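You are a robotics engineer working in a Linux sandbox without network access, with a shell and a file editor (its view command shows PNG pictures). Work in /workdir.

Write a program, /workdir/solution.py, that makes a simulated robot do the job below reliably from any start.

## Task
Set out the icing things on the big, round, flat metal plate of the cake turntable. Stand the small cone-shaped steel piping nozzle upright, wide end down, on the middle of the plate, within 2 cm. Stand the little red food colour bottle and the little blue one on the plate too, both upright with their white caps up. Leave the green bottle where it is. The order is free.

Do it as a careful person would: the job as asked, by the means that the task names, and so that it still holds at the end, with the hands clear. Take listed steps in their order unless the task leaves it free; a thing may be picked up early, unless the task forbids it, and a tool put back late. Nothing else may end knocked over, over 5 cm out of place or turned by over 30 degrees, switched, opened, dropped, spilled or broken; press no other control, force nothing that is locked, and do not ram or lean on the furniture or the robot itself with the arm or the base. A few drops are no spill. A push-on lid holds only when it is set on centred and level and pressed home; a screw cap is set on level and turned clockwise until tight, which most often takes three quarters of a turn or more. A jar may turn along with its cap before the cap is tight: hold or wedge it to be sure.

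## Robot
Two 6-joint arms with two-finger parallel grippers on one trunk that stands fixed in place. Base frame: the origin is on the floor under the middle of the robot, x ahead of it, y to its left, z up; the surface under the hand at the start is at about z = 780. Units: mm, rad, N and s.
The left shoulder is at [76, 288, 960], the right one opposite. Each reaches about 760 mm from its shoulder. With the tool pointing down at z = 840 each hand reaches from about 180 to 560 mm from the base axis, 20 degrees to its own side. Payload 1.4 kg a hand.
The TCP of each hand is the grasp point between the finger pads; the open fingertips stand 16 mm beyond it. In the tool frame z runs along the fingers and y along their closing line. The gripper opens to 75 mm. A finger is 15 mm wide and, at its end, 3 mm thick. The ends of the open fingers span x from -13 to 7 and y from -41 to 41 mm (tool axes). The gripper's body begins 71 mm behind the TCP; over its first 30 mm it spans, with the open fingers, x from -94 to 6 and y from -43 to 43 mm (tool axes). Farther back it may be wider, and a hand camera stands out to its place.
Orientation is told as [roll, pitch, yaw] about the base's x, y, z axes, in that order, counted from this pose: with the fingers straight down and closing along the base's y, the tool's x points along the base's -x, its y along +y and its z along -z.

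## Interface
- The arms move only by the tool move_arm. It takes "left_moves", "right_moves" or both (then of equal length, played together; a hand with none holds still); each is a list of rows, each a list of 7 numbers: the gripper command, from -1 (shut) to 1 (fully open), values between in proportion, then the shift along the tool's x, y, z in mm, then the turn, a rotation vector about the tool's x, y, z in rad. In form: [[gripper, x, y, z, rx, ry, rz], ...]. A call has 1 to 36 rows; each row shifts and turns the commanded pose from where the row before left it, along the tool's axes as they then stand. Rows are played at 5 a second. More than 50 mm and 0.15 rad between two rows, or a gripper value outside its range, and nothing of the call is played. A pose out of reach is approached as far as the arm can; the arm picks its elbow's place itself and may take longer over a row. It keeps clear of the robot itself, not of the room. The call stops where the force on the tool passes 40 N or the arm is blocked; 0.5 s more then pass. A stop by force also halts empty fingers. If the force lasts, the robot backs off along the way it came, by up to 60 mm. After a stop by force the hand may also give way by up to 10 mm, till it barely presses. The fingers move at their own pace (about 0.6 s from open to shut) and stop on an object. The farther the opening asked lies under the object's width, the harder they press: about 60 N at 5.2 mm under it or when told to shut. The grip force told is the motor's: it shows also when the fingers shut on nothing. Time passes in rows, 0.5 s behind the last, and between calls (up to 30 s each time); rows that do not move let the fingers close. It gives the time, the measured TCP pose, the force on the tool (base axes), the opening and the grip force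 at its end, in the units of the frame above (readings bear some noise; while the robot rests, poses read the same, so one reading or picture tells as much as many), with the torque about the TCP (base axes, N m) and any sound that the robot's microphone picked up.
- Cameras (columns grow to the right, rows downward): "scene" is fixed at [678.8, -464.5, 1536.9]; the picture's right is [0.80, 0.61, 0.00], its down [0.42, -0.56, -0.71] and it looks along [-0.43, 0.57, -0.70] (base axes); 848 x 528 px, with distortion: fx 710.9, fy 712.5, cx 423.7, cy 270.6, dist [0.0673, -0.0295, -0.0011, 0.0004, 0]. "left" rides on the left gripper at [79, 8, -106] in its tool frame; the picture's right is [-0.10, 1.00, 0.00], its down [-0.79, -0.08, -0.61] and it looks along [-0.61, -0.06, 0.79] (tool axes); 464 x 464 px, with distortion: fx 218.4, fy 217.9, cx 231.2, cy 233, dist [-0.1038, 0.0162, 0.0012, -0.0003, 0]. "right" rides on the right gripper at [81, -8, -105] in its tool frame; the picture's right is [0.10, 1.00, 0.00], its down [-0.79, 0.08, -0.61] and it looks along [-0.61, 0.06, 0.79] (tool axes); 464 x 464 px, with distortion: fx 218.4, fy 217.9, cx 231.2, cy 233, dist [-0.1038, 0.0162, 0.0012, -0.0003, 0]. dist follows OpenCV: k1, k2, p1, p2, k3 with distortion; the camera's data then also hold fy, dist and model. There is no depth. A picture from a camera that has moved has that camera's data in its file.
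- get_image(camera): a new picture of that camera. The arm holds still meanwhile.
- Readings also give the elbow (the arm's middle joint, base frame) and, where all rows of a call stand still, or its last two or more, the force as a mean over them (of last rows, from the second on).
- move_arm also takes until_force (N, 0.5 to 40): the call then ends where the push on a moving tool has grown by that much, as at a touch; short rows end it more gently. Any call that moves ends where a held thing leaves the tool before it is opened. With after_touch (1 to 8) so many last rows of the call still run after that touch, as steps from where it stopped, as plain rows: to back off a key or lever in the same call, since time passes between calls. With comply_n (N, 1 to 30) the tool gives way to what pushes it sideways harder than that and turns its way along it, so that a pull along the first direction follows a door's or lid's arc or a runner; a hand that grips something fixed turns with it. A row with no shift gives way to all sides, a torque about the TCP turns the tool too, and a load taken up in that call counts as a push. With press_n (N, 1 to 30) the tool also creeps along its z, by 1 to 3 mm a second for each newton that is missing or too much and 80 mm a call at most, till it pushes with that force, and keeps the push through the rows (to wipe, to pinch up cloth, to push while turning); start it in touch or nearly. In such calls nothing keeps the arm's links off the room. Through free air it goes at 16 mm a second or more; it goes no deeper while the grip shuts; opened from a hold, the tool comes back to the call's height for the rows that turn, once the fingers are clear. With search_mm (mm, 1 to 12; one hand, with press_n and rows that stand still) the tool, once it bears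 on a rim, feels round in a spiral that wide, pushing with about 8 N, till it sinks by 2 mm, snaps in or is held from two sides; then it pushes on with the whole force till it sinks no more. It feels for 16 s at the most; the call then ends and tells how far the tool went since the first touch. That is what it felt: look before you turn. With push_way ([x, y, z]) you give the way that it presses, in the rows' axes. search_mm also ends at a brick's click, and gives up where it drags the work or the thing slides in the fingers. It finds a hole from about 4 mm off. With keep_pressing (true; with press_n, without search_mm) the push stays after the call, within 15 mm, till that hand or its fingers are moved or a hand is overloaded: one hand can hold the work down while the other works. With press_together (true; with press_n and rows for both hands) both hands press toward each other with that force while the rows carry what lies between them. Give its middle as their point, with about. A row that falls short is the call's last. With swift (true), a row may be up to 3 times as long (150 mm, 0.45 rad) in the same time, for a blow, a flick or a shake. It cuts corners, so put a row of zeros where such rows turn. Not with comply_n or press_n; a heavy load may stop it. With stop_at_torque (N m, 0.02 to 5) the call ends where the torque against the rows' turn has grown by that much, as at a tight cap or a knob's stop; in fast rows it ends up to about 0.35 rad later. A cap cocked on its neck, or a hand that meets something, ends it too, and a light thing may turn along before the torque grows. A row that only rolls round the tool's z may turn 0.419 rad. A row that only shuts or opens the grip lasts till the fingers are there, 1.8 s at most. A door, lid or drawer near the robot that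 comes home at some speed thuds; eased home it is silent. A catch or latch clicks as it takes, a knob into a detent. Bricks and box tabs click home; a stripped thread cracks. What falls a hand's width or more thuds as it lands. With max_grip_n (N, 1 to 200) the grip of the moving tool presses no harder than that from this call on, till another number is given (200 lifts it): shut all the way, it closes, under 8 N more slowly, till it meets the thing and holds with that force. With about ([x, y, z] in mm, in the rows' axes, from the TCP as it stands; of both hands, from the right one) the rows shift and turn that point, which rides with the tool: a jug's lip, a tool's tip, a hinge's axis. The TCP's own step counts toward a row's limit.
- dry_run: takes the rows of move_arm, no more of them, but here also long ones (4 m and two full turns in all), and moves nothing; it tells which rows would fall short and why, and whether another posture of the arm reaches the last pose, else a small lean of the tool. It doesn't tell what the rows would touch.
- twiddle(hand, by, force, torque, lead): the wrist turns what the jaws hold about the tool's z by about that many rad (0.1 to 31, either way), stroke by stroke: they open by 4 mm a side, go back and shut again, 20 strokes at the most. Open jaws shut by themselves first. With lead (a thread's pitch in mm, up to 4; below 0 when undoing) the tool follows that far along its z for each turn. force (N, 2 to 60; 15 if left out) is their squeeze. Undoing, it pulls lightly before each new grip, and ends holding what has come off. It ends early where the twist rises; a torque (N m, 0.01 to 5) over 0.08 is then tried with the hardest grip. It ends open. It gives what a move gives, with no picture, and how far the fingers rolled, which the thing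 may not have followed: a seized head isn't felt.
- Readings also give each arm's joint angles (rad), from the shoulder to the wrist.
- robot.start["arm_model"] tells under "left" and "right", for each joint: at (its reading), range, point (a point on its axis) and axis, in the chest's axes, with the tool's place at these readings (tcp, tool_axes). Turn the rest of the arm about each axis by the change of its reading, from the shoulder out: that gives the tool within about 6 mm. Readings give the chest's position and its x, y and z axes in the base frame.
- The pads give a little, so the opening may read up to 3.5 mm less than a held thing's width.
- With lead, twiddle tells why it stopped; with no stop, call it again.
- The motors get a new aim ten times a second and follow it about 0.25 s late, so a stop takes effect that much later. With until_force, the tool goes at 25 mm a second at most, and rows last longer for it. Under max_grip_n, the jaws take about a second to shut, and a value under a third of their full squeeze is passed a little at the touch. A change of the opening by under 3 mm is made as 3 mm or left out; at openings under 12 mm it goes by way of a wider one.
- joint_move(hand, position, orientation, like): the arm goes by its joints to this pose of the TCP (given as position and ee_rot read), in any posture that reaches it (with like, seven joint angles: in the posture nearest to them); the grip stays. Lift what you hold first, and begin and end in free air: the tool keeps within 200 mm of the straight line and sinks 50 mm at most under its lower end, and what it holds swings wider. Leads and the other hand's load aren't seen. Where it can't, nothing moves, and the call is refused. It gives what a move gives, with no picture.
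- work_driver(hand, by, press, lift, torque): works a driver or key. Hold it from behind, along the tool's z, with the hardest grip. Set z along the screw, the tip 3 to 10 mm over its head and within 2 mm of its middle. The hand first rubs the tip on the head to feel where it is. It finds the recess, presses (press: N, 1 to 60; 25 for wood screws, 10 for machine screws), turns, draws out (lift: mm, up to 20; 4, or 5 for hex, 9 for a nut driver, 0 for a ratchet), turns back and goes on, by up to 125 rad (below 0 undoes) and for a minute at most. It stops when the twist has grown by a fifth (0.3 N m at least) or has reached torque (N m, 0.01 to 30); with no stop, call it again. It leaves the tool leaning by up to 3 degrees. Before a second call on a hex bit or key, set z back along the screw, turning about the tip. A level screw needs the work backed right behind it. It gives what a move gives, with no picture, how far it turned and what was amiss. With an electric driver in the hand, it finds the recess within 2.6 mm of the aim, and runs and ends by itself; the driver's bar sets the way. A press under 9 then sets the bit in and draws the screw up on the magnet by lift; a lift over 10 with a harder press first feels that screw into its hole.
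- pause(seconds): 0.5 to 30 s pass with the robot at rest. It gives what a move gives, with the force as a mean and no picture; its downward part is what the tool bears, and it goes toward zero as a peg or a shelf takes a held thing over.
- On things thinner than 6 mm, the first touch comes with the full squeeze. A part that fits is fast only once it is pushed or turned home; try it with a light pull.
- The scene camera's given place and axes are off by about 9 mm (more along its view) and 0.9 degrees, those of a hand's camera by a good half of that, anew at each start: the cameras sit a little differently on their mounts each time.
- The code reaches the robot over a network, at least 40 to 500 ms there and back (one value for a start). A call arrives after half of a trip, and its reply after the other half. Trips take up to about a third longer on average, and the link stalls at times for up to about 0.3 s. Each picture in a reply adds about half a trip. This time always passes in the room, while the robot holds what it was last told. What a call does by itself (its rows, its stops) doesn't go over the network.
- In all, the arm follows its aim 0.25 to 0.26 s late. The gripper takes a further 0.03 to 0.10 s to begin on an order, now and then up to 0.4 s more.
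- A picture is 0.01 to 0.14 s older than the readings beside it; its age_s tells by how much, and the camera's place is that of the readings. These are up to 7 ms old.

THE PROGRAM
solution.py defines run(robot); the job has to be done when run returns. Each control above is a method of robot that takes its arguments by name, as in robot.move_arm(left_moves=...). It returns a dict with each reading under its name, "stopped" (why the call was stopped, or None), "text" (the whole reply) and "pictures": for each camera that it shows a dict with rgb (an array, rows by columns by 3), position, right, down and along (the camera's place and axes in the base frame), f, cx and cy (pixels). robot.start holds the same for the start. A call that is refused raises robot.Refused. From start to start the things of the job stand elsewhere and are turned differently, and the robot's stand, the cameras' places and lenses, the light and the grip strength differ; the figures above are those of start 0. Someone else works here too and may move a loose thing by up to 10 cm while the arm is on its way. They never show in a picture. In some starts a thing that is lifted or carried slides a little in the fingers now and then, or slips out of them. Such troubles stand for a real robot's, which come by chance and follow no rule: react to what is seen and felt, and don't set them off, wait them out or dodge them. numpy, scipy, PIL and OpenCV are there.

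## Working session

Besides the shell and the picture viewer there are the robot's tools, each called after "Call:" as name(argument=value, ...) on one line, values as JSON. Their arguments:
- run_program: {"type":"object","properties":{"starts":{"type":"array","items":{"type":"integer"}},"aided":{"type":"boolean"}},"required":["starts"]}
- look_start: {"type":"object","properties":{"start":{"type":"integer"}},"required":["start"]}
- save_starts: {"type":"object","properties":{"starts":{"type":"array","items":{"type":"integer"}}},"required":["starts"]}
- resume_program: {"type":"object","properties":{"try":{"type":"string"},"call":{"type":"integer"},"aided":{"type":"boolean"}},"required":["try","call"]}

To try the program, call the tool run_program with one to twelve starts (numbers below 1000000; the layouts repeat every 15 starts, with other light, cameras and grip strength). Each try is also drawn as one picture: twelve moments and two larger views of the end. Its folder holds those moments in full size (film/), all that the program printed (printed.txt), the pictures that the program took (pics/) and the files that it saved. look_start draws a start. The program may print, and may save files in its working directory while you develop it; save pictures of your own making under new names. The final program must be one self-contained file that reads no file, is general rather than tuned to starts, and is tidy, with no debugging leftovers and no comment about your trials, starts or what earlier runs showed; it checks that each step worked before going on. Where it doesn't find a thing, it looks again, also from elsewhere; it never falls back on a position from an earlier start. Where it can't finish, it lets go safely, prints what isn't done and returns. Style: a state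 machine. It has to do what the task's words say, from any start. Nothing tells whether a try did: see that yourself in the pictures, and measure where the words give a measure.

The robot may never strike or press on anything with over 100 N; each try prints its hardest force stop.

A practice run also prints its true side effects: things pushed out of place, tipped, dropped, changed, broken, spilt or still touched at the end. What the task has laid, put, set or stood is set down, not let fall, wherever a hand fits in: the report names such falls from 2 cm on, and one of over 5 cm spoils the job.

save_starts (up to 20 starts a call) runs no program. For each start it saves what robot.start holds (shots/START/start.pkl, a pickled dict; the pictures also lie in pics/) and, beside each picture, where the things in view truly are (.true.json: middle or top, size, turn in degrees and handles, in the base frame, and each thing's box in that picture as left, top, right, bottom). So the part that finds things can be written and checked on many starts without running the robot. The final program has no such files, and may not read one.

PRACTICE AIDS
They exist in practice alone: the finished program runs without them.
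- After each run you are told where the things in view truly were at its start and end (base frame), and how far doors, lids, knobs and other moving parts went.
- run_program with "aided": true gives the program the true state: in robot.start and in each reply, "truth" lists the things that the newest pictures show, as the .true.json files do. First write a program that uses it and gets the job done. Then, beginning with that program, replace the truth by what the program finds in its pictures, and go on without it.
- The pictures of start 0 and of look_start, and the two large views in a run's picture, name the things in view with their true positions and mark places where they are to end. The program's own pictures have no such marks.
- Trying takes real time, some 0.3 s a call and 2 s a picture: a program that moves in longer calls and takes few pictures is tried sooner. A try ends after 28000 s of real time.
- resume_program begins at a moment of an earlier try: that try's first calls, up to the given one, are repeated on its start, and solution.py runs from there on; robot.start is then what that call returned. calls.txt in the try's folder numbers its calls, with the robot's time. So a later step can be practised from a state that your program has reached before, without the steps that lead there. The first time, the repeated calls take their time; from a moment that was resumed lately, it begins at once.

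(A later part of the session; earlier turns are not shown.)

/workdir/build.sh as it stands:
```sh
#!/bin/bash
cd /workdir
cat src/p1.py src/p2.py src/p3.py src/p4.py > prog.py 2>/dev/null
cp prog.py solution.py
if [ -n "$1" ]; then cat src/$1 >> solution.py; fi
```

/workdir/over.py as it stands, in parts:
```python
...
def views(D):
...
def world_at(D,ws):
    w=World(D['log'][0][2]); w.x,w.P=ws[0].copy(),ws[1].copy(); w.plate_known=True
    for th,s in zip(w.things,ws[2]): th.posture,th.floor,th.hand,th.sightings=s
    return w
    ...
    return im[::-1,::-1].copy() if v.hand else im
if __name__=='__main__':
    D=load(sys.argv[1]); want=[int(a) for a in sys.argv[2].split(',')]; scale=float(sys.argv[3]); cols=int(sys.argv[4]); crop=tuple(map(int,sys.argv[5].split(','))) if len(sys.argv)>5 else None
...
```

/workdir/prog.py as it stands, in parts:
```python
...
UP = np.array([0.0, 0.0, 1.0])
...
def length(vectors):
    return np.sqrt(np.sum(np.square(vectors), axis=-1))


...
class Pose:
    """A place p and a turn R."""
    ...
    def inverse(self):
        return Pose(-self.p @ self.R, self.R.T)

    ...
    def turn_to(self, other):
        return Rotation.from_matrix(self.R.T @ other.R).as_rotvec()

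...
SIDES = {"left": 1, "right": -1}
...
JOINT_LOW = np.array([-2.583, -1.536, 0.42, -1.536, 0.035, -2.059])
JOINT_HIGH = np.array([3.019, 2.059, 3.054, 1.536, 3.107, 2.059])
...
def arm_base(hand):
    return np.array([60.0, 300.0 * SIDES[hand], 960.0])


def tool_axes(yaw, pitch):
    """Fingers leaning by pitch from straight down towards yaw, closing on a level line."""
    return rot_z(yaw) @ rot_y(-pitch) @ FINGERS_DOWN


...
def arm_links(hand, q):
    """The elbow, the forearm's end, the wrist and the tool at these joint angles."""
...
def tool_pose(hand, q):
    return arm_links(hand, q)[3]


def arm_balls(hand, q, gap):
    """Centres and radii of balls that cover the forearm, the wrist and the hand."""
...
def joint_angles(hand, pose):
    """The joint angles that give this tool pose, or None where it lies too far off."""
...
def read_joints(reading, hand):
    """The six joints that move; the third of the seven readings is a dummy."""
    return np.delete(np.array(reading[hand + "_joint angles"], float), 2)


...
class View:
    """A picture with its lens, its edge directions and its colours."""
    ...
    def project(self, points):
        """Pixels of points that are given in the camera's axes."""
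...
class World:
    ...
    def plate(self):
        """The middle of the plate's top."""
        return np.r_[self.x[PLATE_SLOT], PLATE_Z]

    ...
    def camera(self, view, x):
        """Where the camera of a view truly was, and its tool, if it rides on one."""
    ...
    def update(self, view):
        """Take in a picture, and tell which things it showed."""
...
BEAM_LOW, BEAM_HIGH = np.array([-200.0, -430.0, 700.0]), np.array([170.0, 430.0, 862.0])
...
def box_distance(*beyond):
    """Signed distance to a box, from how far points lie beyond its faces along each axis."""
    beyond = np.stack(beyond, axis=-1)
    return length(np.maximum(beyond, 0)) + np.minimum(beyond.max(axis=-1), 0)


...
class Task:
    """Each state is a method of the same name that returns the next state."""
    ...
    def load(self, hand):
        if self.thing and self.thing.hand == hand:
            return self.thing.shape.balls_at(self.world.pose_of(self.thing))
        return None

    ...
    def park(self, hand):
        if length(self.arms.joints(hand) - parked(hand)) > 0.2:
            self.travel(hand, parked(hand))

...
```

Call:
run_program(starts=[5,6,9,11], aided=true)

```text
start 5: the program ran to its end; ended at 118 s after 53 calls; force stops 0; side effects: piping nozzle tipped; food colour tipped; food colour tipped; piping nozzle was dropped, not set down; food colour was dropped, not set down; food colour was dropped, not set down; picture: runs/011_start5/film.png
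truly, at the start (base frame, mm): piping nozzle middle [367.0, -29.0, 801.0], turned 81.0 degrees; cake turntable plate top top [520.0, 154.0, 874.0], turned 90.0 degrees; food colour bottle middle [317.0, -34.0, 817.0], turned -138.0 degrees; food colour bottle middle [516.0, -110.0, 817.0], turned -92.0 degrees; oil dish middle [420.0, -460.0, 798.0], turned 90.0 degrees; cake turntable plate middle [520.0, 154.0, 868.0], turned to -0.0 degrees (shut 0.0, open 360.0); cake turntable middle [520.0, 154.0, 820.0], turned -90.0 degrees; dumpling wrapper press middle [545.0, 500.0, 808.0], turned -90.0 degrees; small baking tin middle [640.0, -460.0, 787.0], turned 90.0 degrees; dumpling wrapper press lever middle [691.0, 500.0, 948.0], turned to 100.0 degrees (shut 0.0, open 100.0); food colour bottle middle [700.0, -86.0, 817.0], turned 90.0 degrees; pastry brush middle [800.0, -300.0, 785.0], turned 90.0 degrees
truly, at the end (base frame, mm): piping nozzle middle [863.0, 205.0, 787.0], turned -130.0 degrees; cake turntable plate top top [520.0, 154.0, 874.0], turned 90.0 degrees; food colour bottle middle [384.0, 95.0, 793.0], turned -163.0 degrees; food colour bottle middle [443.0, -100.0, 793.0], turned -39.0 degrees; oil dish middle [420.0, -460.0, 798.0], turned 90.0 degrees; dumpling wrapper press middle [545.0, 500.0, 808.0], turned -90.0 degrees; cake turntable plate middle [520.0, 154.0, 868.0], turned to -0.0 degrees (shut 0.0, open 360.0); cake turntable middle [520.0, 154.0, 820.0], turned -90.0 degrees; small baking tin middle [640.0, -460.0, 787.0], turned 90.0 degrees; dumpling wrapper press lever middle [691.0, 500.0, 948.0], turned to 100.0 degrees (shut 0.0, open 100.0)
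truly, parts that move: cake turntable plate turns from 0 (shut) to 360 (open) degrees: -0 at the start, -0 to -0 on the way, -0 at the end; dumpling wrapper press lever turns from 0 (shut) to 100 (open) degrees: 100 at the start, 100 to 100 on the way, 100 at the end; table drawer eight slides from 0 (shut) to 270 (open) mm: 0 at the start, 0 to 0 on the way, 0 at the end; table drawer seven slides from 0 (shut) to 270 (open) mm: 0 at the start, 0 to 0 on the way, 0 at the end
dropped by call 48
[('pip', [863.0, 205.0, 787.0], 100), ('foo', [384.0, 95.0, 793.0], 90), ('foo', [516.0, -110.0, 817.0], 0), ('foo', [700.0, -86.0, 817.0], 0), ('foo', [515.0, -110.0, 830.0], 0), ('foo', [514.0, -16.0, 929.0], 1), ('foo', [421.0, -125.0, 887.0], 38), ('foo', [443.0, -100.0, 793.0], 90)]
calls 54

start 6: the program ran to its end; ended at 151 s after 68 calls; force stops 0; side effects: piping nozzle tipped; food colour tipped; food colour tipped; food colour was dropped, not set down; food colour was dropped, not set down; piping nozzle was dropped, not set down; picture: runs/011_start6/film.png
truly, at the start (base frame, mm): piping nozzle middle [353.0, 221.0, 801.0], turned 12.0 degrees; cake turntable plate top top [480.0, 150.0, 874.0], turned 90.0 degrees; food colour bottle middle [365.0, 39.0, 817.0], turned -63.0 degrees; food colour bottle middle [656.0, 80.0, 817.0], turned -2.0 degrees; oil dish middle [420.0, -410.0, 798.0], turned 90.0 degrees; cake turntable plate middle [480.0, 150.0, 868.0], turned to -0.0 degrees (shut 0.0, open 360.0); small baking tin middle [640.0, -410.0, 787.0], turned 90.0 degrees; cake turntable middle [480.0, 150.0, 820.0], turned -90.0 degrees; food colour bottle middle [660.0, -90.0, 817.0], turned 90.0 degrees; pastry brush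 middle [800.0, -250.0, 785.0], turned 90.0 degrees
truly, at the end (base frame, mm): piping nozzle middle [420.0, 412.0, 787.0], turned -165.0 degrees; cake turntable plate top top [480.0, 150.0, 874.0], turned 95.0 degrees; food colour bottle middle [416.0, -101.0, 793.0], turned 77.0 degrees; food colour bottle middle [425.0, -37.0, 793.0], turned -37.0 degrees; oil dish middle [420.0, -410.0, 798.0], turned 90.0 degrees; cake turntable plate middle [480.0, 150.0, 868.0], turned to 5.2 degrees (shut 0.0, open 360.0); dumpling wrapper press middle [545.0, 550.0, 808.0], turned -90.0 degrees; cake turntable middle [480.0, 150.0, 820.0], turned -90.0 degrees; small baking tin middle [640.0, -410.0, 787.0], turned 90.0 degrees; dumpling wrapper press lever middle [691.0, 550.0, 948.0], turned to 100.0 degrees (shut 0.0, open 100.0)
truly, parts that move: cake turntable plate turns from 0 (shut) to 360 (open) degrees: -0 at the start, -0.1 to 5.2 on the way, 5.2 at the end; dumpling wrapper press lever turns from 0 (shut) to 100 (open) degrees: 100 at the start, 100 to 100 on the way, 100 at the end; table drawer eight slides from 0 (shut) to 270 (open) mm: 0 at the start, 0 to 0 on the way, 0 at the end; table drawer nine slides from 0 (shut) to 270 (open) mm: 0 at the start, 0 to 0 on the way, 0 at the end; butane stove cartridge lever slides from 0 (shut) to 52 (open) mm: 0 at the start, 0 to 0 on the way, 0 at the end; rice cake extruder crank turns from 0 (shut) to 360 (open) degrees: 0 at the start, 0 to 0 on the way, 0 at the end
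dropped by call 51
[('pip', [420.0, 412.0, 787.0], 100), ('foo', [416.0, -101.0, 793.0], 90), ('foo', [652.0, 80.0, 824.0], 1), ('foo', [660.0, -90.0, 817.0], 0), ('foo', [652.0, 81.0, 829.0], 0), ('foo', [477.0, 85.0, 946.0], 1), ('foo', [423.0, -40.0, 864.0], 35), ('foo', [425.0, -37.0, 793.0], 90)]
calls 69

start 9: the program crashed; ended at 32 s after 21 calls; force stops 0; side effects: piping nozzle tipped; piping nozzle on the floor; piping nozzle was dropped, not set down; picture: runs/011_start9/film.png
truly, at the start (base frame, mm): piping nozzle middle [367.0, 219.0, 801.0], turned 114.0 degrees; cake turntable plate top top [488.0, 150.0, 874.0], turned 90.0 degrees; food colour bottle middle [357.0, -109.0, 817.0], turned -117.0 degrees; food colour bottle middle [453.0, -46.0, 817.0], turned -151.0 degrees; oil dish middle [420.0, -410.0, 798.0], turned 90.0 degrees; cake turntable plate middle [488.0, 150.0, 868.0], turned to -0.0 degrees (shut 0.0, open 360.0); small baking tin middle [640.0, -410.0, 787.0], turned 90.0 degrees; cake turntable middle [488.0, 150.0, 820.0], turned -90.0 degrees; food colour bottle middle [668.0, -90.0, 817.0], turned 90.0 degrees
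truly, at the end (base frame, mm): piping nozzle middle [333.0, -123.0, 7.0], turned 10.0 degrees; cake turntable plate top top [488.0, 150.0, 874.0], turned 90.0 degrees; food colour bottle middle [357.0, -109.0, 817.0], turned -117.0 degrees; food colour bottle middle [453.0, -46.0, 817.0], turned -151.0 degrees; oil dish middle [420.0, -410.0, 798.0], turned 90.0 degrees; cake turntable middle [488.0, 150.0, 820.0], turned -90.0 degrees; cake turntable plate middle [488.0, 150.0, 868.0], turned to -0.0 degrees (shut 0.0, open 360.0); table drawer eight middle [503.0, 90.0, 671.0], slid to 0.0 (shut 0.0, open 270.0); table drawer seven middle [503.0, -317.0, 671.0], slid to 0.0 (shut 0.0, open 270.0); small baking tin middle [640.0, -410.0, 787.0], turned 90.0 degrees; table drawer nine middle [503.0, 497.0, 671.0], slid to 0.0 (shut 0.0, open 270.0)
truly, parts that move: cake turntable plate turns from 0 (shut) to 360 (open) degrees: -0 at the start, -0 to -0 on the way, -0 at the end; table drawer eight slides from 0 (shut) to 270 (open) mm: 0 at the start, 0 to 0 on the way, 0 at the end; table drawer seven slides from 0 (shut) to 270 (open) mm: 0 at the start, 0 to 0 on the way, 0 at the end; table drawer nine slides from 0 (shut) to 270 (open) mm: 0 at the start, 0 to 0 on the way, 0 at the end
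CARRY: the arm fell short
FINISH: the arm fell short
dropped by call 20
[('pip', [367.0, 219.0, 814.0], 1), ('foo', [357.0, -109.0, 817.0], 0), ('foo', [453.0, -46.0, 817.0], 0), ('foo', [668.0, -90.0, 817.0], 0), ('pip', [346.0, 229.0, 874.0], 1), ('pip', [215.0, 212.0, 836.0], 34), ('pip', [312.0, -109.0, 16.0], 81), ('pip', [333.0, -123.0, 7.0], 100)]
calls 22
Traceback (most recent call last):
  File "solution.py", line 1481, in run
    for hand in SIDES: t.park(hand)
                       ~~~~~~^^^^^^
  File "solution.py", line 1270, in park
    self.travel(hand, parked(hand))
    ~~~~~~~~~~~^^^^^^^^^^^^^^^^^^^^
  File "solution.py", line 1266, in travel
    self.arms.follow(hand, across + down)
    ~~~~~~~~~~~~~~~~^^^^^^^^^^^^^^^^^^^^^
  File "solution.py", line 1175, in follow
    raise Blocked(stopped or "the arm fell short")
<run_path>.Blocked: the arm fell short

start 11: the program ran to its end; ended at 138 s after 55 calls; force stops 0; side effects: piping nozzle tipped; food colour tipped; food colour tipped; piping nozzle was dropped, not set down; food colour was dropped, not set down; food colour was dropped, not set down; picture: runs/011_start11/film.png
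truly, at the start (base frame, mm): piping nozzle middle [362.0, 39.0, 801.0], turned 23.0 degrees; cake turntable plate top top [570.0, 90.0, 874.0], turned 90.0 degrees; food colour bottle middle [416.0, -92.0, 817.0], turned -165.0 degrees; food colour bottle middle [757.0, -106.0, 817.0], turned -169.0 degrees; oil dish middle [470.0, -410.0, 798.0], turned 90.0 degrees; cake turntable plate middle [570.0, 90.0, 868.0], turned to -0.0 degrees (shut 0.0, open 360.0); cake turntable middle [570.0, 90.0, 820.0], turned -90.0 degrees; small baking tin middle [690.0, -410.0, 787.0], turned 90.0 degrees; dumpling wrapper press middle [595.0, 550.0, 808.0], turned -90.0 degrees; food colour bottle middle [750.0, -150.0, 817.0], turned 90.0 degrees; dumpling wrapper press lever middle [741.0, 550.0, 948.0], turned to 100.0 degrees (shut 0.0, open 100.0)
truly, at the end (base frame, mm): piping nozzle middle [818.0, 88.0, 787.0], turned 111.0 degrees; cake turntable plate top top [570.0, 90.0, 874.0], turned 94.0 degrees; food colour bottle middle [630.0, 14.0, 887.0], turned -132.0 degrees; food colour bottle middle [421.0, -32.0, 793.0], turned 133.0 degrees; oil dish middle [470.0, -410.0, 798.0], turned 90.0 degrees; dumpling wrapper press middle [595.0, 550.0, 808.0], turned -90.0 degrees; cake turntable plate middle [570.0, 90.0, 868.0], turned to 3.8 degrees (shut 0.0, open 360.0); table drawer seven middle [553.0, -317.0, 671.0], slid to 0.0 (shut 0.0, open 270.0)
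truly, parts that move: cake turntable plate turns from 0 (shut) to 360 (open) degrees: -0 at the start, -0 to 3.8 on the way, 3.8 at the end; dumpling wrapper press lever turns from 0 (shut) to 100 (open) degrees: 100 at the start, 100 to 100 on the way, 100 at the end; table drawer eight slides from 0 (shut) to 270 (open) mm: 0 at the start, 0 to 0 on the way, 0 at the end; table drawer nine slides from 0 (shut) to 270 (open) mm: 0 at the start, 0 to 0 on the way, 0 at the end; table drawer seven slides from 0 (shut) to 270 (open) mm: 0 at the start, 0 to 0 on the way, 0 at the end; butane stove cartridge lever slides from 0 (shut) to 52 (open) mm: 0 at the start, 0 to 0 on the way, 0 at the end
dropped by call 55
[('pip', [818.0, 88.0, 787.0], 100), ('foo', [630.0, 14.0, 887.0], 90), ('foo', [759.0, -105.0, 817.0], 1), ('foo', [750.0, -150.0, 817.0], 0), ('foo', [757.0, -106.0, 827.0], 1), ('foo', [510.0, 56.0, 942.0], 1), ('foo', [415.0, -39.0, 871.0], 34), ('foo', [421.0, -32.0, 793.0], 90)]
calls 56
```

```bash
cd /workdir; cat > crops.py <<'E'
import sys,pickle,cv2
from prog import *
from over import load,views,world_at
def crops(run,name='piping nozzle',lying=True):
    D=load(run); out=[]
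    for i,cam,pic,r,ws,T in views(D):
        for x in T or []:
            if x['name']==name and (x['tilt']>60)==lying and x['centre'][2]>700:
                w=world_at(D,ws); v=View(cam,pic,r); C=w.camera(v,w.x)[0]
                P=[t for t in T if t['name']=='cake turntable plate']; off=np.r_[w.plate[:2]-P[0]['centre'][:2],0] if P else 0
                p=C.inverse()(np.array(x['centre'])+off); u=v.project(p)
                if p[2]>0 and np.all(u>0) and np.all(u<v.size): out.append((i,cam,pic,u,length(p),v.focal[0]/p[2]))
    return out
if __name__=='__main__':
    ims=[]
    for run in sys.argv[1:]:
        for i,cam,pic,u,d,s in crops(run):
            im=cv2.getRectSubPix(np.ascontiguousarray(np.asarray(pic['rgb'])[...,::-1]),(56,56),tuple(map(float,u)))
            im=cv2.resize(im,None,fx=3,fy=3,interpolation=cv2.INTER_CUBIC)
            if cam!='scene': im=im[::-1,::-1].copy()
            cv2.putText(im,f'{run[-2:]} {i} {cam[0]} {d:.0f}',(2,12),0,.4,(0,0,255),1); ims.append(im)
    cols=7; S=np.zeros(((len(ims)+cols-1)//cols*168,cols*168,3),np.uint8)
    for k,i in enumerate(ims): S[k//cols*168:k//cols*168+168,k%cols*168:k%cols*168+168]=i
    cv2.imwrite('v/o.png',S)
E
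python3 crops.py 011_start5 011_start6 011_start11; python3 - <<'E'
import pickle
D=pickle.load(open('/workdir/runs/011_start9/log.pkl','rb'))
for n,k,r in D['log'][-4:]:
    print(n,{a:len(b) if 'moves' in a else b for a,b in k.items()},r['stopped'],r.get('left_position'),r.get('left_joint angles')); print(r['text'].split('chest axes')[-1][50:400])
E
```

```text
get_image {'camera': 'scene'} None None None

move_arm {'left_moves': 19} None [221.1, 195.1, 818.2] [0.199, -0.274, 0.0, 2.834, 0.19, 1.094, -0.14]
0]]
get_image {'camera': 'scene'} None None None

move_arm {'left_moves': 23} None [221.2, 194.9, 818.2] [0.201, -0.274, 0.0, 2.834, 0.19, 1.094, -0.14]
0]]
```

View /workdir/v/o.png

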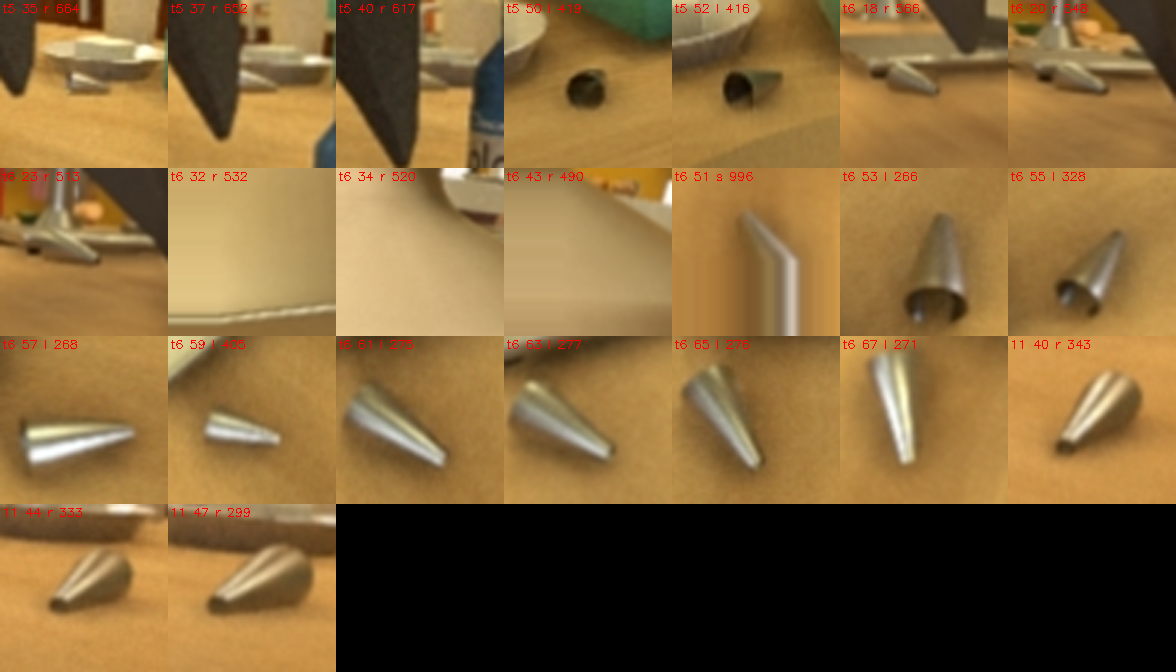

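```bash
cd /workdir; python3 - <<'E'
import pickle
from prog import *
np.set_printoptions(suppress=True,linewidth=200,precision=2)
D=pickle.load(open('/workdir/runs/011_start9/log.pkl','rb'))
st=D['log'][0][2]; P=tool_pose('left',read_joints(st,'left'))
for i,(n,k,r) in enumerate(D['log']):
    if n=='move_arm' and 'left_moves' in k:
        for row in k['left_moves']:
            P=P@Pose(row[1:4],Rotation.from_rotvec(row[4:]).as_matrix())
        if i>=12: print(i,len(k['left_moves']),r['clock'],'cmd',P.p,joint_angles('left',P),'got',r['left_position'],read_joints(r,'left'),r['left_force'],r['stopped'],repr(r['text'].split('chest axes')[-1][55:400]))
print([l for l in D['log'][-1][2]['text'].split('\n') if ':' not in l or 'allow' in l])
E
```

```text
12 2 20.9 cmd [366.38 221.12 828.96] [ 0.12  0.01  2.79 -0.52  1.25 -0.25] got [364.1, 220.2, 824.8] [ 0.12  0.02  2.79 -0.53  1.25 -0.24] [0.6, 0.4, -4.1] None ''
13 6 22.9 cmd [348.71 230.78 889.65] [ 0.08 -0.35  2.72 -0.08  1.21 -0.28] got [346.2, 229.8, 886.1] [ 0.08 -0.35  2.73 -0.1   1.22 -0.27] [-2.3, -1.2, -1.9] None ''
14 8 25.1 cmd [213.26 211.68 849.08] [ 0.08 -0.35  2.72  0.52  1.02 -0.28] got [222.3, 212.3, 847.8] [ 0.09 -0.35  2.72  0.47  1.04 -0.27] [0.9, -0.2, -1.4] None ''
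15 2 26.6 cmd [213.26 211.68 849.08] [ 0.08 -0.35  2.72  0.52  1.02 -0.28] got [221.8, 212.2, 848.1] [ 0.08 -0.35  2.72  0.47  1.04 -0.27] [0.3, -0.8, 0.0] None 'eard: thud, thud'
16 14 27.6 cmd [ 274.75  397.36 1009.23] [-0.47 -0.19  1.86  1.31  1.28 -1.03] got [221.8, 212.4, 848.1] [ 0.08 -0.35  2.72  0.47  1.04 -0.27] [0.7, -0.6, -0.9] None ''
19 19 30.4 cmd [ 277.86  401.23 1010.67] [-0.48 -0.19  1.86  1.3   1.28 -1.04] got [221.1, 195.1, 818.2] [ 0.2  -0.27  2.83  0.19  1.09 -0.14] [1.7, 2.4, 2.1] None ''
21 23 32.0 cmd [ 277.83  401.21 1010.68] [-0.48 -0.19  1.86  1.3   1.28 -1.04] got [221.2, 194.9, 818.2] [ 0.2  -0.27  2.83  0.19  1.09 -0.14] [1.8, 1.2, 0.3] None ''
["left joints allow a turn about the tool's z of: [0.0, 0.0]"]
```

View /workdir/runs/011_start9/film.png

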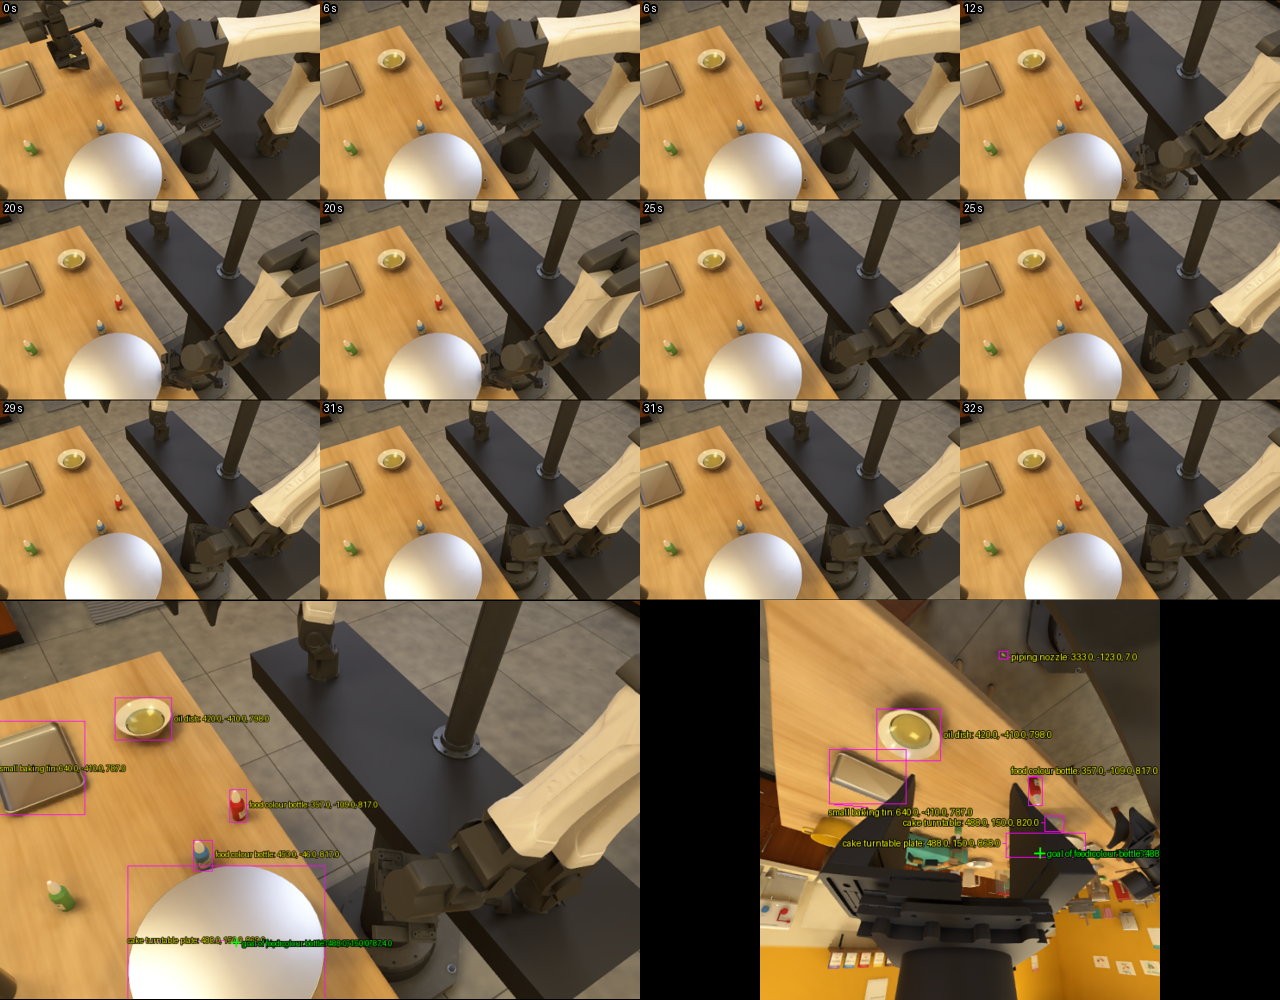

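```bash
cd /workdir; cat > src/dry.py <<'E'

# ======== DEV: sample the robot's own limits with dry_run
def run(robot):
    import pickle, time
    rng = np.random.default_rng(0); out = []
    t = Task(robot); w = t.world
    for c in ("scene", *SIDES): w.update(View(c, robot.start["pictures"][c], robot.start))
    for h in SIDES: t.park(h)
    def rows(h, qs):
        poses = [tool_pose(h, q) for q in [t.arms.aims[h], *qs]]
        return [[1.0, *map(float, (b.p - a.p) @ a.R), *map(float, a.turn_to(b))] for a, b in zip(poses, poses[1:])]
    q = np.array([0.08, -0.35, 2.72, 0.52, 1.02, -0.28])
    r = robot.dry_run(left_moves=rows('left', np.linspace(t.arms.aims['left'], q, 13)[1:])); print({k: v for k, v in r.items() if k != 'pictures'})
    t0 = time.time()
    while len(out) < 900 and time.time() - t0 < 420:
        h = rng.choice(list(SIDES))
        P = Pose((rng.uniform(230, 520), SIDES[h] * rng.uniform(-150, 400), rng.uniform(790, 980)), tool_axes(rng.uniform(-2.6, 2.6), rng.uniform(-1.1, 1.4)))
        q = joint_angles(h, P)
        if q is None or np.minimum(q - JOINT_LOW, JOINT_HIGH - q).min() < 0.04: continue
        qs = np.linspace(t.arms.aims[h], q, 13)[1:]
        try: r = robot.dry_run(**{h + '_moves': rows(h, qs)})
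        except robot.Refused as e: r = dict(text=str(e))
        out.append((h, qs, r['text']))
    print(len(out), time.time() - t0)
    pickle.dump(out, open('dry.pkl', 'wb'))
E
./build.sh dry.py
```

```text
(no output)
```

Call:
run_program(starts=[0])

```text
start 0: the program ran to its end; ended at 79 s after 903 calls; force stops 0; side effects: none; picture: runs/012_start0/film.png
truly, at the start (base frame, mm): piping nozzle middle [332.0, 170.0, 801.0], turned -122.0 degrees; cake turntable plate top top [488.0, 100.0, 874.0], turned 90.0 degrees; food colour bottle middle [334.0, -56.0, 817.0], turned 160.0 degrees; food colour bottle middle [571.0, -23.0, 817.0], turned 172.0 degrees; oil dish middle [420.0, -460.0, 798.0], turned 90.0 degrees; cake turntable plate middle [488.0, 100.0, 868.0], turned to -0.0 degrees (shut 0.0, open 360.0); small baking tin middle [640.0, -460.0, 787.0], turned 90.0 degrees; cake turntable middle [488.0, 100.0, 820.0], turned -90.0 degrees
truly, at the end (base frame, mm): piping nozzle middle [332.0, 170.0, 801.0], turned -122.0 degrees; cake turntable plate top top [488.0, 100.0, 874.0], turned 90.0 degrees; food colour bottle middle [334.0, -56.0, 817.0], turned 160.0 degrees; food colour bottle middle [571.0, -23.0, 817.0], turned 172.0 degrees; oil dish middle [420.0, -460.0, 798.0], turned 90.0 degrees; dumpling wrapper press middle [545.0, 500.0, 808.0], turned -90.0 degrees; cake turntable plate middle [488.0, 100.0, 868.0], turned to -0.0 degrees (shut 0.0, open 360.0); cake turntable middle [488.0, 100.0, 820.0], turned -90.0 degrees; dumpling wrapper press lever middle [691.0, 500.0, 948.0], turned to 100.0 degrees (shut 0.0, open 100.0); small baking tin middle [640.0, -460.0, 787.0], turned 90.0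 degrees
truly, parts that move: cake turntable plate turns from 0 (shut) to 360 (open) degrees: -0 at the start, -0 to -0 on the way, -0 at the end; dumpling wrapper press lever turns from 0 (shut) to 100 (open) degrees: 100 at the start, 100 to 100 on the way, 100 at the end
{'stopped': None, 'text': "left hand would fall short: row 12 (row 12: the arm would meet the robot's body; short by 17.0 mm and 0.035 rad; no clear posture reaches the last pose from here; it does with the tool turned by [-0.227, 0.087, -0.105] rad about the base axes)", 'left hand would fall short': "row 12 (row 12: the arm would meet the robot's body; short by 17.0 mm and 0.035 rad; no clear posture reaches the last pose from here; it does with the tool turned by [-0.227, 0.087, -0.105] rad about the base axes)"}
900 370.77435874938965
```

```bash
cd /workdir; cat > t_dry.py <<'E'
import pickle,re,collections
from prog import *
np.set_printoptions(suppress=True,linewidth=200,precision=2)
O=pickle.load(open('runs/012_start0/dry.pkl','rb'))
C=collections.Counter(); S=[]
for h,qs,t in O:
    m=re.search(r'row (\d+): ([^;]*);',t); why=m.group(2) if m else t[:60]; C[why]+=1
    k=int(m.group(1)) if m else 13
    for i,q in enumerate(qs[:k]):
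        if i>=k-4 : S.append((h,q,why if i==k-1 else None))
print(C)
def feats(h,q):
    c,r=arm_balls(h,q,75)
    beam=(box_distance(*np.maximum(BEAM_LOW-c,c-BEAM_HIGH).T)-r).min()
    el=arm_links(h,q)[0]; b=arm_base(h)
    col=(length((c-b)[7:,None]-np.linspace(-100,0,6)[:,None]*UP)-r[7:,None]).min()
    up=(length(c[7:,None]-np.linspace(b,el,10))-r[7:,None]).min()
    fa=(length(c[9:,None]-c[:6])-r[9:,None]).min()
    pole=(length(c[:,:2])-r).min()
    return beam,col,up,fa,pole
F=np.array([feats(h,q) for h,q,_ in S]); bad=np.array([w is not None for _,_,w in S])
pickle.dump((S,F,bad),open('v/dry.pkl','wb'))
print('ok min',F[~bad].min(0),np.percentile(F[~bad],1,axis=0))
for (h,q,w),f in list(zip(S,F)):
    if w and f[0]>25: print(h[0],w[:34],np.round(f),q,np.round(tool_pose(h,q).p))
print('beam bad',np.sort(F[bad&(F[:,0]<=25),0]).round()); print('beam ok',np.sort(F[~bad&(F[:,0]<=25),0]).round())
E
python3 t_dry.py | cut -c1-400 | head -70
```

```text
Counter({'every row is in reach': 863, "the arm would meet the robot's body": 37})
ok min [-13.35  49.45  49.45  61.93  92.88] [  3.31  77.85  84.55  71.67 138.22]
l the arm would meet the robot's bod [101.  32.  32. 100. 263.] [ 0.1  -1.11  2.58  0.79  1.4  -0.31] [238. 269. 976.]
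r the arm would meet the robot's bod [ 76.  64.  64.  89. 253.] [ 0.47 -0.66  2.55  1.1   1.92 -2.01] [ 247. -311.  938.]
r the arm would meet the robot's bod [ 82.  54.  54. 100. 259.] [ 0.01 -0.45  2.47  0.79  1.71 -0.02] [ 249. -322.  907.]
l the arm would meet the robot's bod [105.  42.  42. 101. 253.] [-0.07 -0.8   2.54  0.74  1.65 -0.13] [253. 331. 947.]
r the arm would meet the robot's bod [ 86.  56.  56.  98. 262.] [ 0.08 -0.63  2.47  0.85  1.79  0.34] [ 247. -306.  933.]
r the arm would meet the robot's bod [ 81.  48.  48. 105. 223.] [-0.33 -0.93  2.64  0.58  1.46 -0.15] [ 264. -357.  952.]
beam bad [-45. -42. -37. -36. -29. -27. -27. -27. -26. -23. -21. -19. -19. -19. -18. -17. -17. -16. -16. -16. -15. -15. -14. -14. -13. -13. -12. -11. -10. -10.  -9.]
beam ok [-13. -13. -10.  -9.  -6.  -6.  -5.  -2.  -2.  -1.  -1.  -0.   0.   0.   1.   1.   1.   2.   2.   2.   2.   2.   2.   3.   3.   3.   3.   3.   4.   4.   4.   5.   5.   6.   6.   6.   6.   7.   7.
   7.   7.   7.   8.   9.   9.   9.  10.  10.  11.  12.  12.  13.  14.  14.  14.  14.  14.  15.  16.  16.  16.  16.  17.  17.  17.  17.  17.  17.  17.  18.  18.  18.  19.  19.  19.  20.  20.  20.
  20.  20.  20.  21.  21.  21.  21.  21.  21.  21.  22.  22.  22.  23.  23.  23.  23.  24.  24.  24.  24.  24.  24.  24.  25.  25.]
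```

```bash
cd /workdir; python3 - <<'E'
import pickle,glob,collections,re
D=pickle.load(open('/workdir/runs/011_start9/log.pkl','rb'))
base=set(D['log'][12][2])
for i in (14,15,16,19,21):
    r=D['log'][i][2]; print(i,{k:r[k] for k in r if k not in base}, [l for l in r['text'].split('\n') if not re.match(r'(left|right)_|chest|clock',l)])
C=collections.Counter()
for f in glob.glob('runs/0*/log.pkl'):
    D=pickle.load(open(f,'rb'))
    if isinstance(D,dict):
        for n,k,r in D['log'][1:]:
            for a in r:
                if a not in base: C[a]+=1; 
                if 'short' in a: print(f,r[a][:200])
print(C)
E
```

```text
14 {'left hand out of reach, approached as far as the arm can': "row 8 (row 8: the arm would meet the robot's body; short by 9.0 mm and 0.035 rad)"} ["left hand out of reach, approached as far as the arm can: row 8 (row 8: the arm would meet the robot's body; short by 9.0 mm and 0.035 rad)", "left joints allow a turn about the tool's z of: [1.92, 0.0]"]
15 {'left_mean force': [0.47, -0.09, -0.5], 'right_mean force': [1.92, -0.34, 0.75], 'heard': 'thud, thud'} ["left joints allow a turn about the tool's z of: [1.396, 0.0]", 'heard: thud, thud']
16 {'left hand out of reach, approached as far as the arm can': "row 2 (row 2: the arm would meet the robot's body; short by 18.0 mm and 0.035 rad)"} ["left hand out of reach, approached as far as the arm can: row 2 (row 2: the arm would meet the robot's body; short by 18.0 mm and 0.035 rad)", "left joints allow a turn about the tool's z of: [1.396, 0.0]"]
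19 {'left hand out of reach, approached as far as the arm can': "row 3 (row 3: the arm would meet the robot's body; short by 42.0 mm and 0.035 rad)"} ["left hand out of reach, approached as far as the arm can: row 3 (row 3: the arm would meet the robot's body; short by 42.0 mm and 0.035 rad)", "left joints allow a turn about the tool's z of: [0.0, 0.0]"]
21 {'left hand out of reach, approached as far as the arm can': "row 2 (row 2: the arm would meet the robot's body; short by 39.0 mm and 0.052 rad)"} ["left hand out of reach, approached as far as the arm can: row 2 (row 2: the arm would meet the robot's body; short by 39.0 mm and 0.052 rad)", "left joints allow a turn about the tool's z of: [0.0, 0.0]"]
Counter({"right joints allow a turn about the tool's z of": 246, 'taken': 215, 'left_mean force': 55, 'right_mean force': 55, 'heard': 7, 'left hand out of reach, approached as far as the arm can': 4, 'stopped in row 1 (left hand)': 3, 'stopped in row 2 (left hand)': 1, 'stopped in row 1 (right hand)': 1, 'stopped in row 11 (left hand)': 1, 'stopped in row 2 (right hand)': 1})
```

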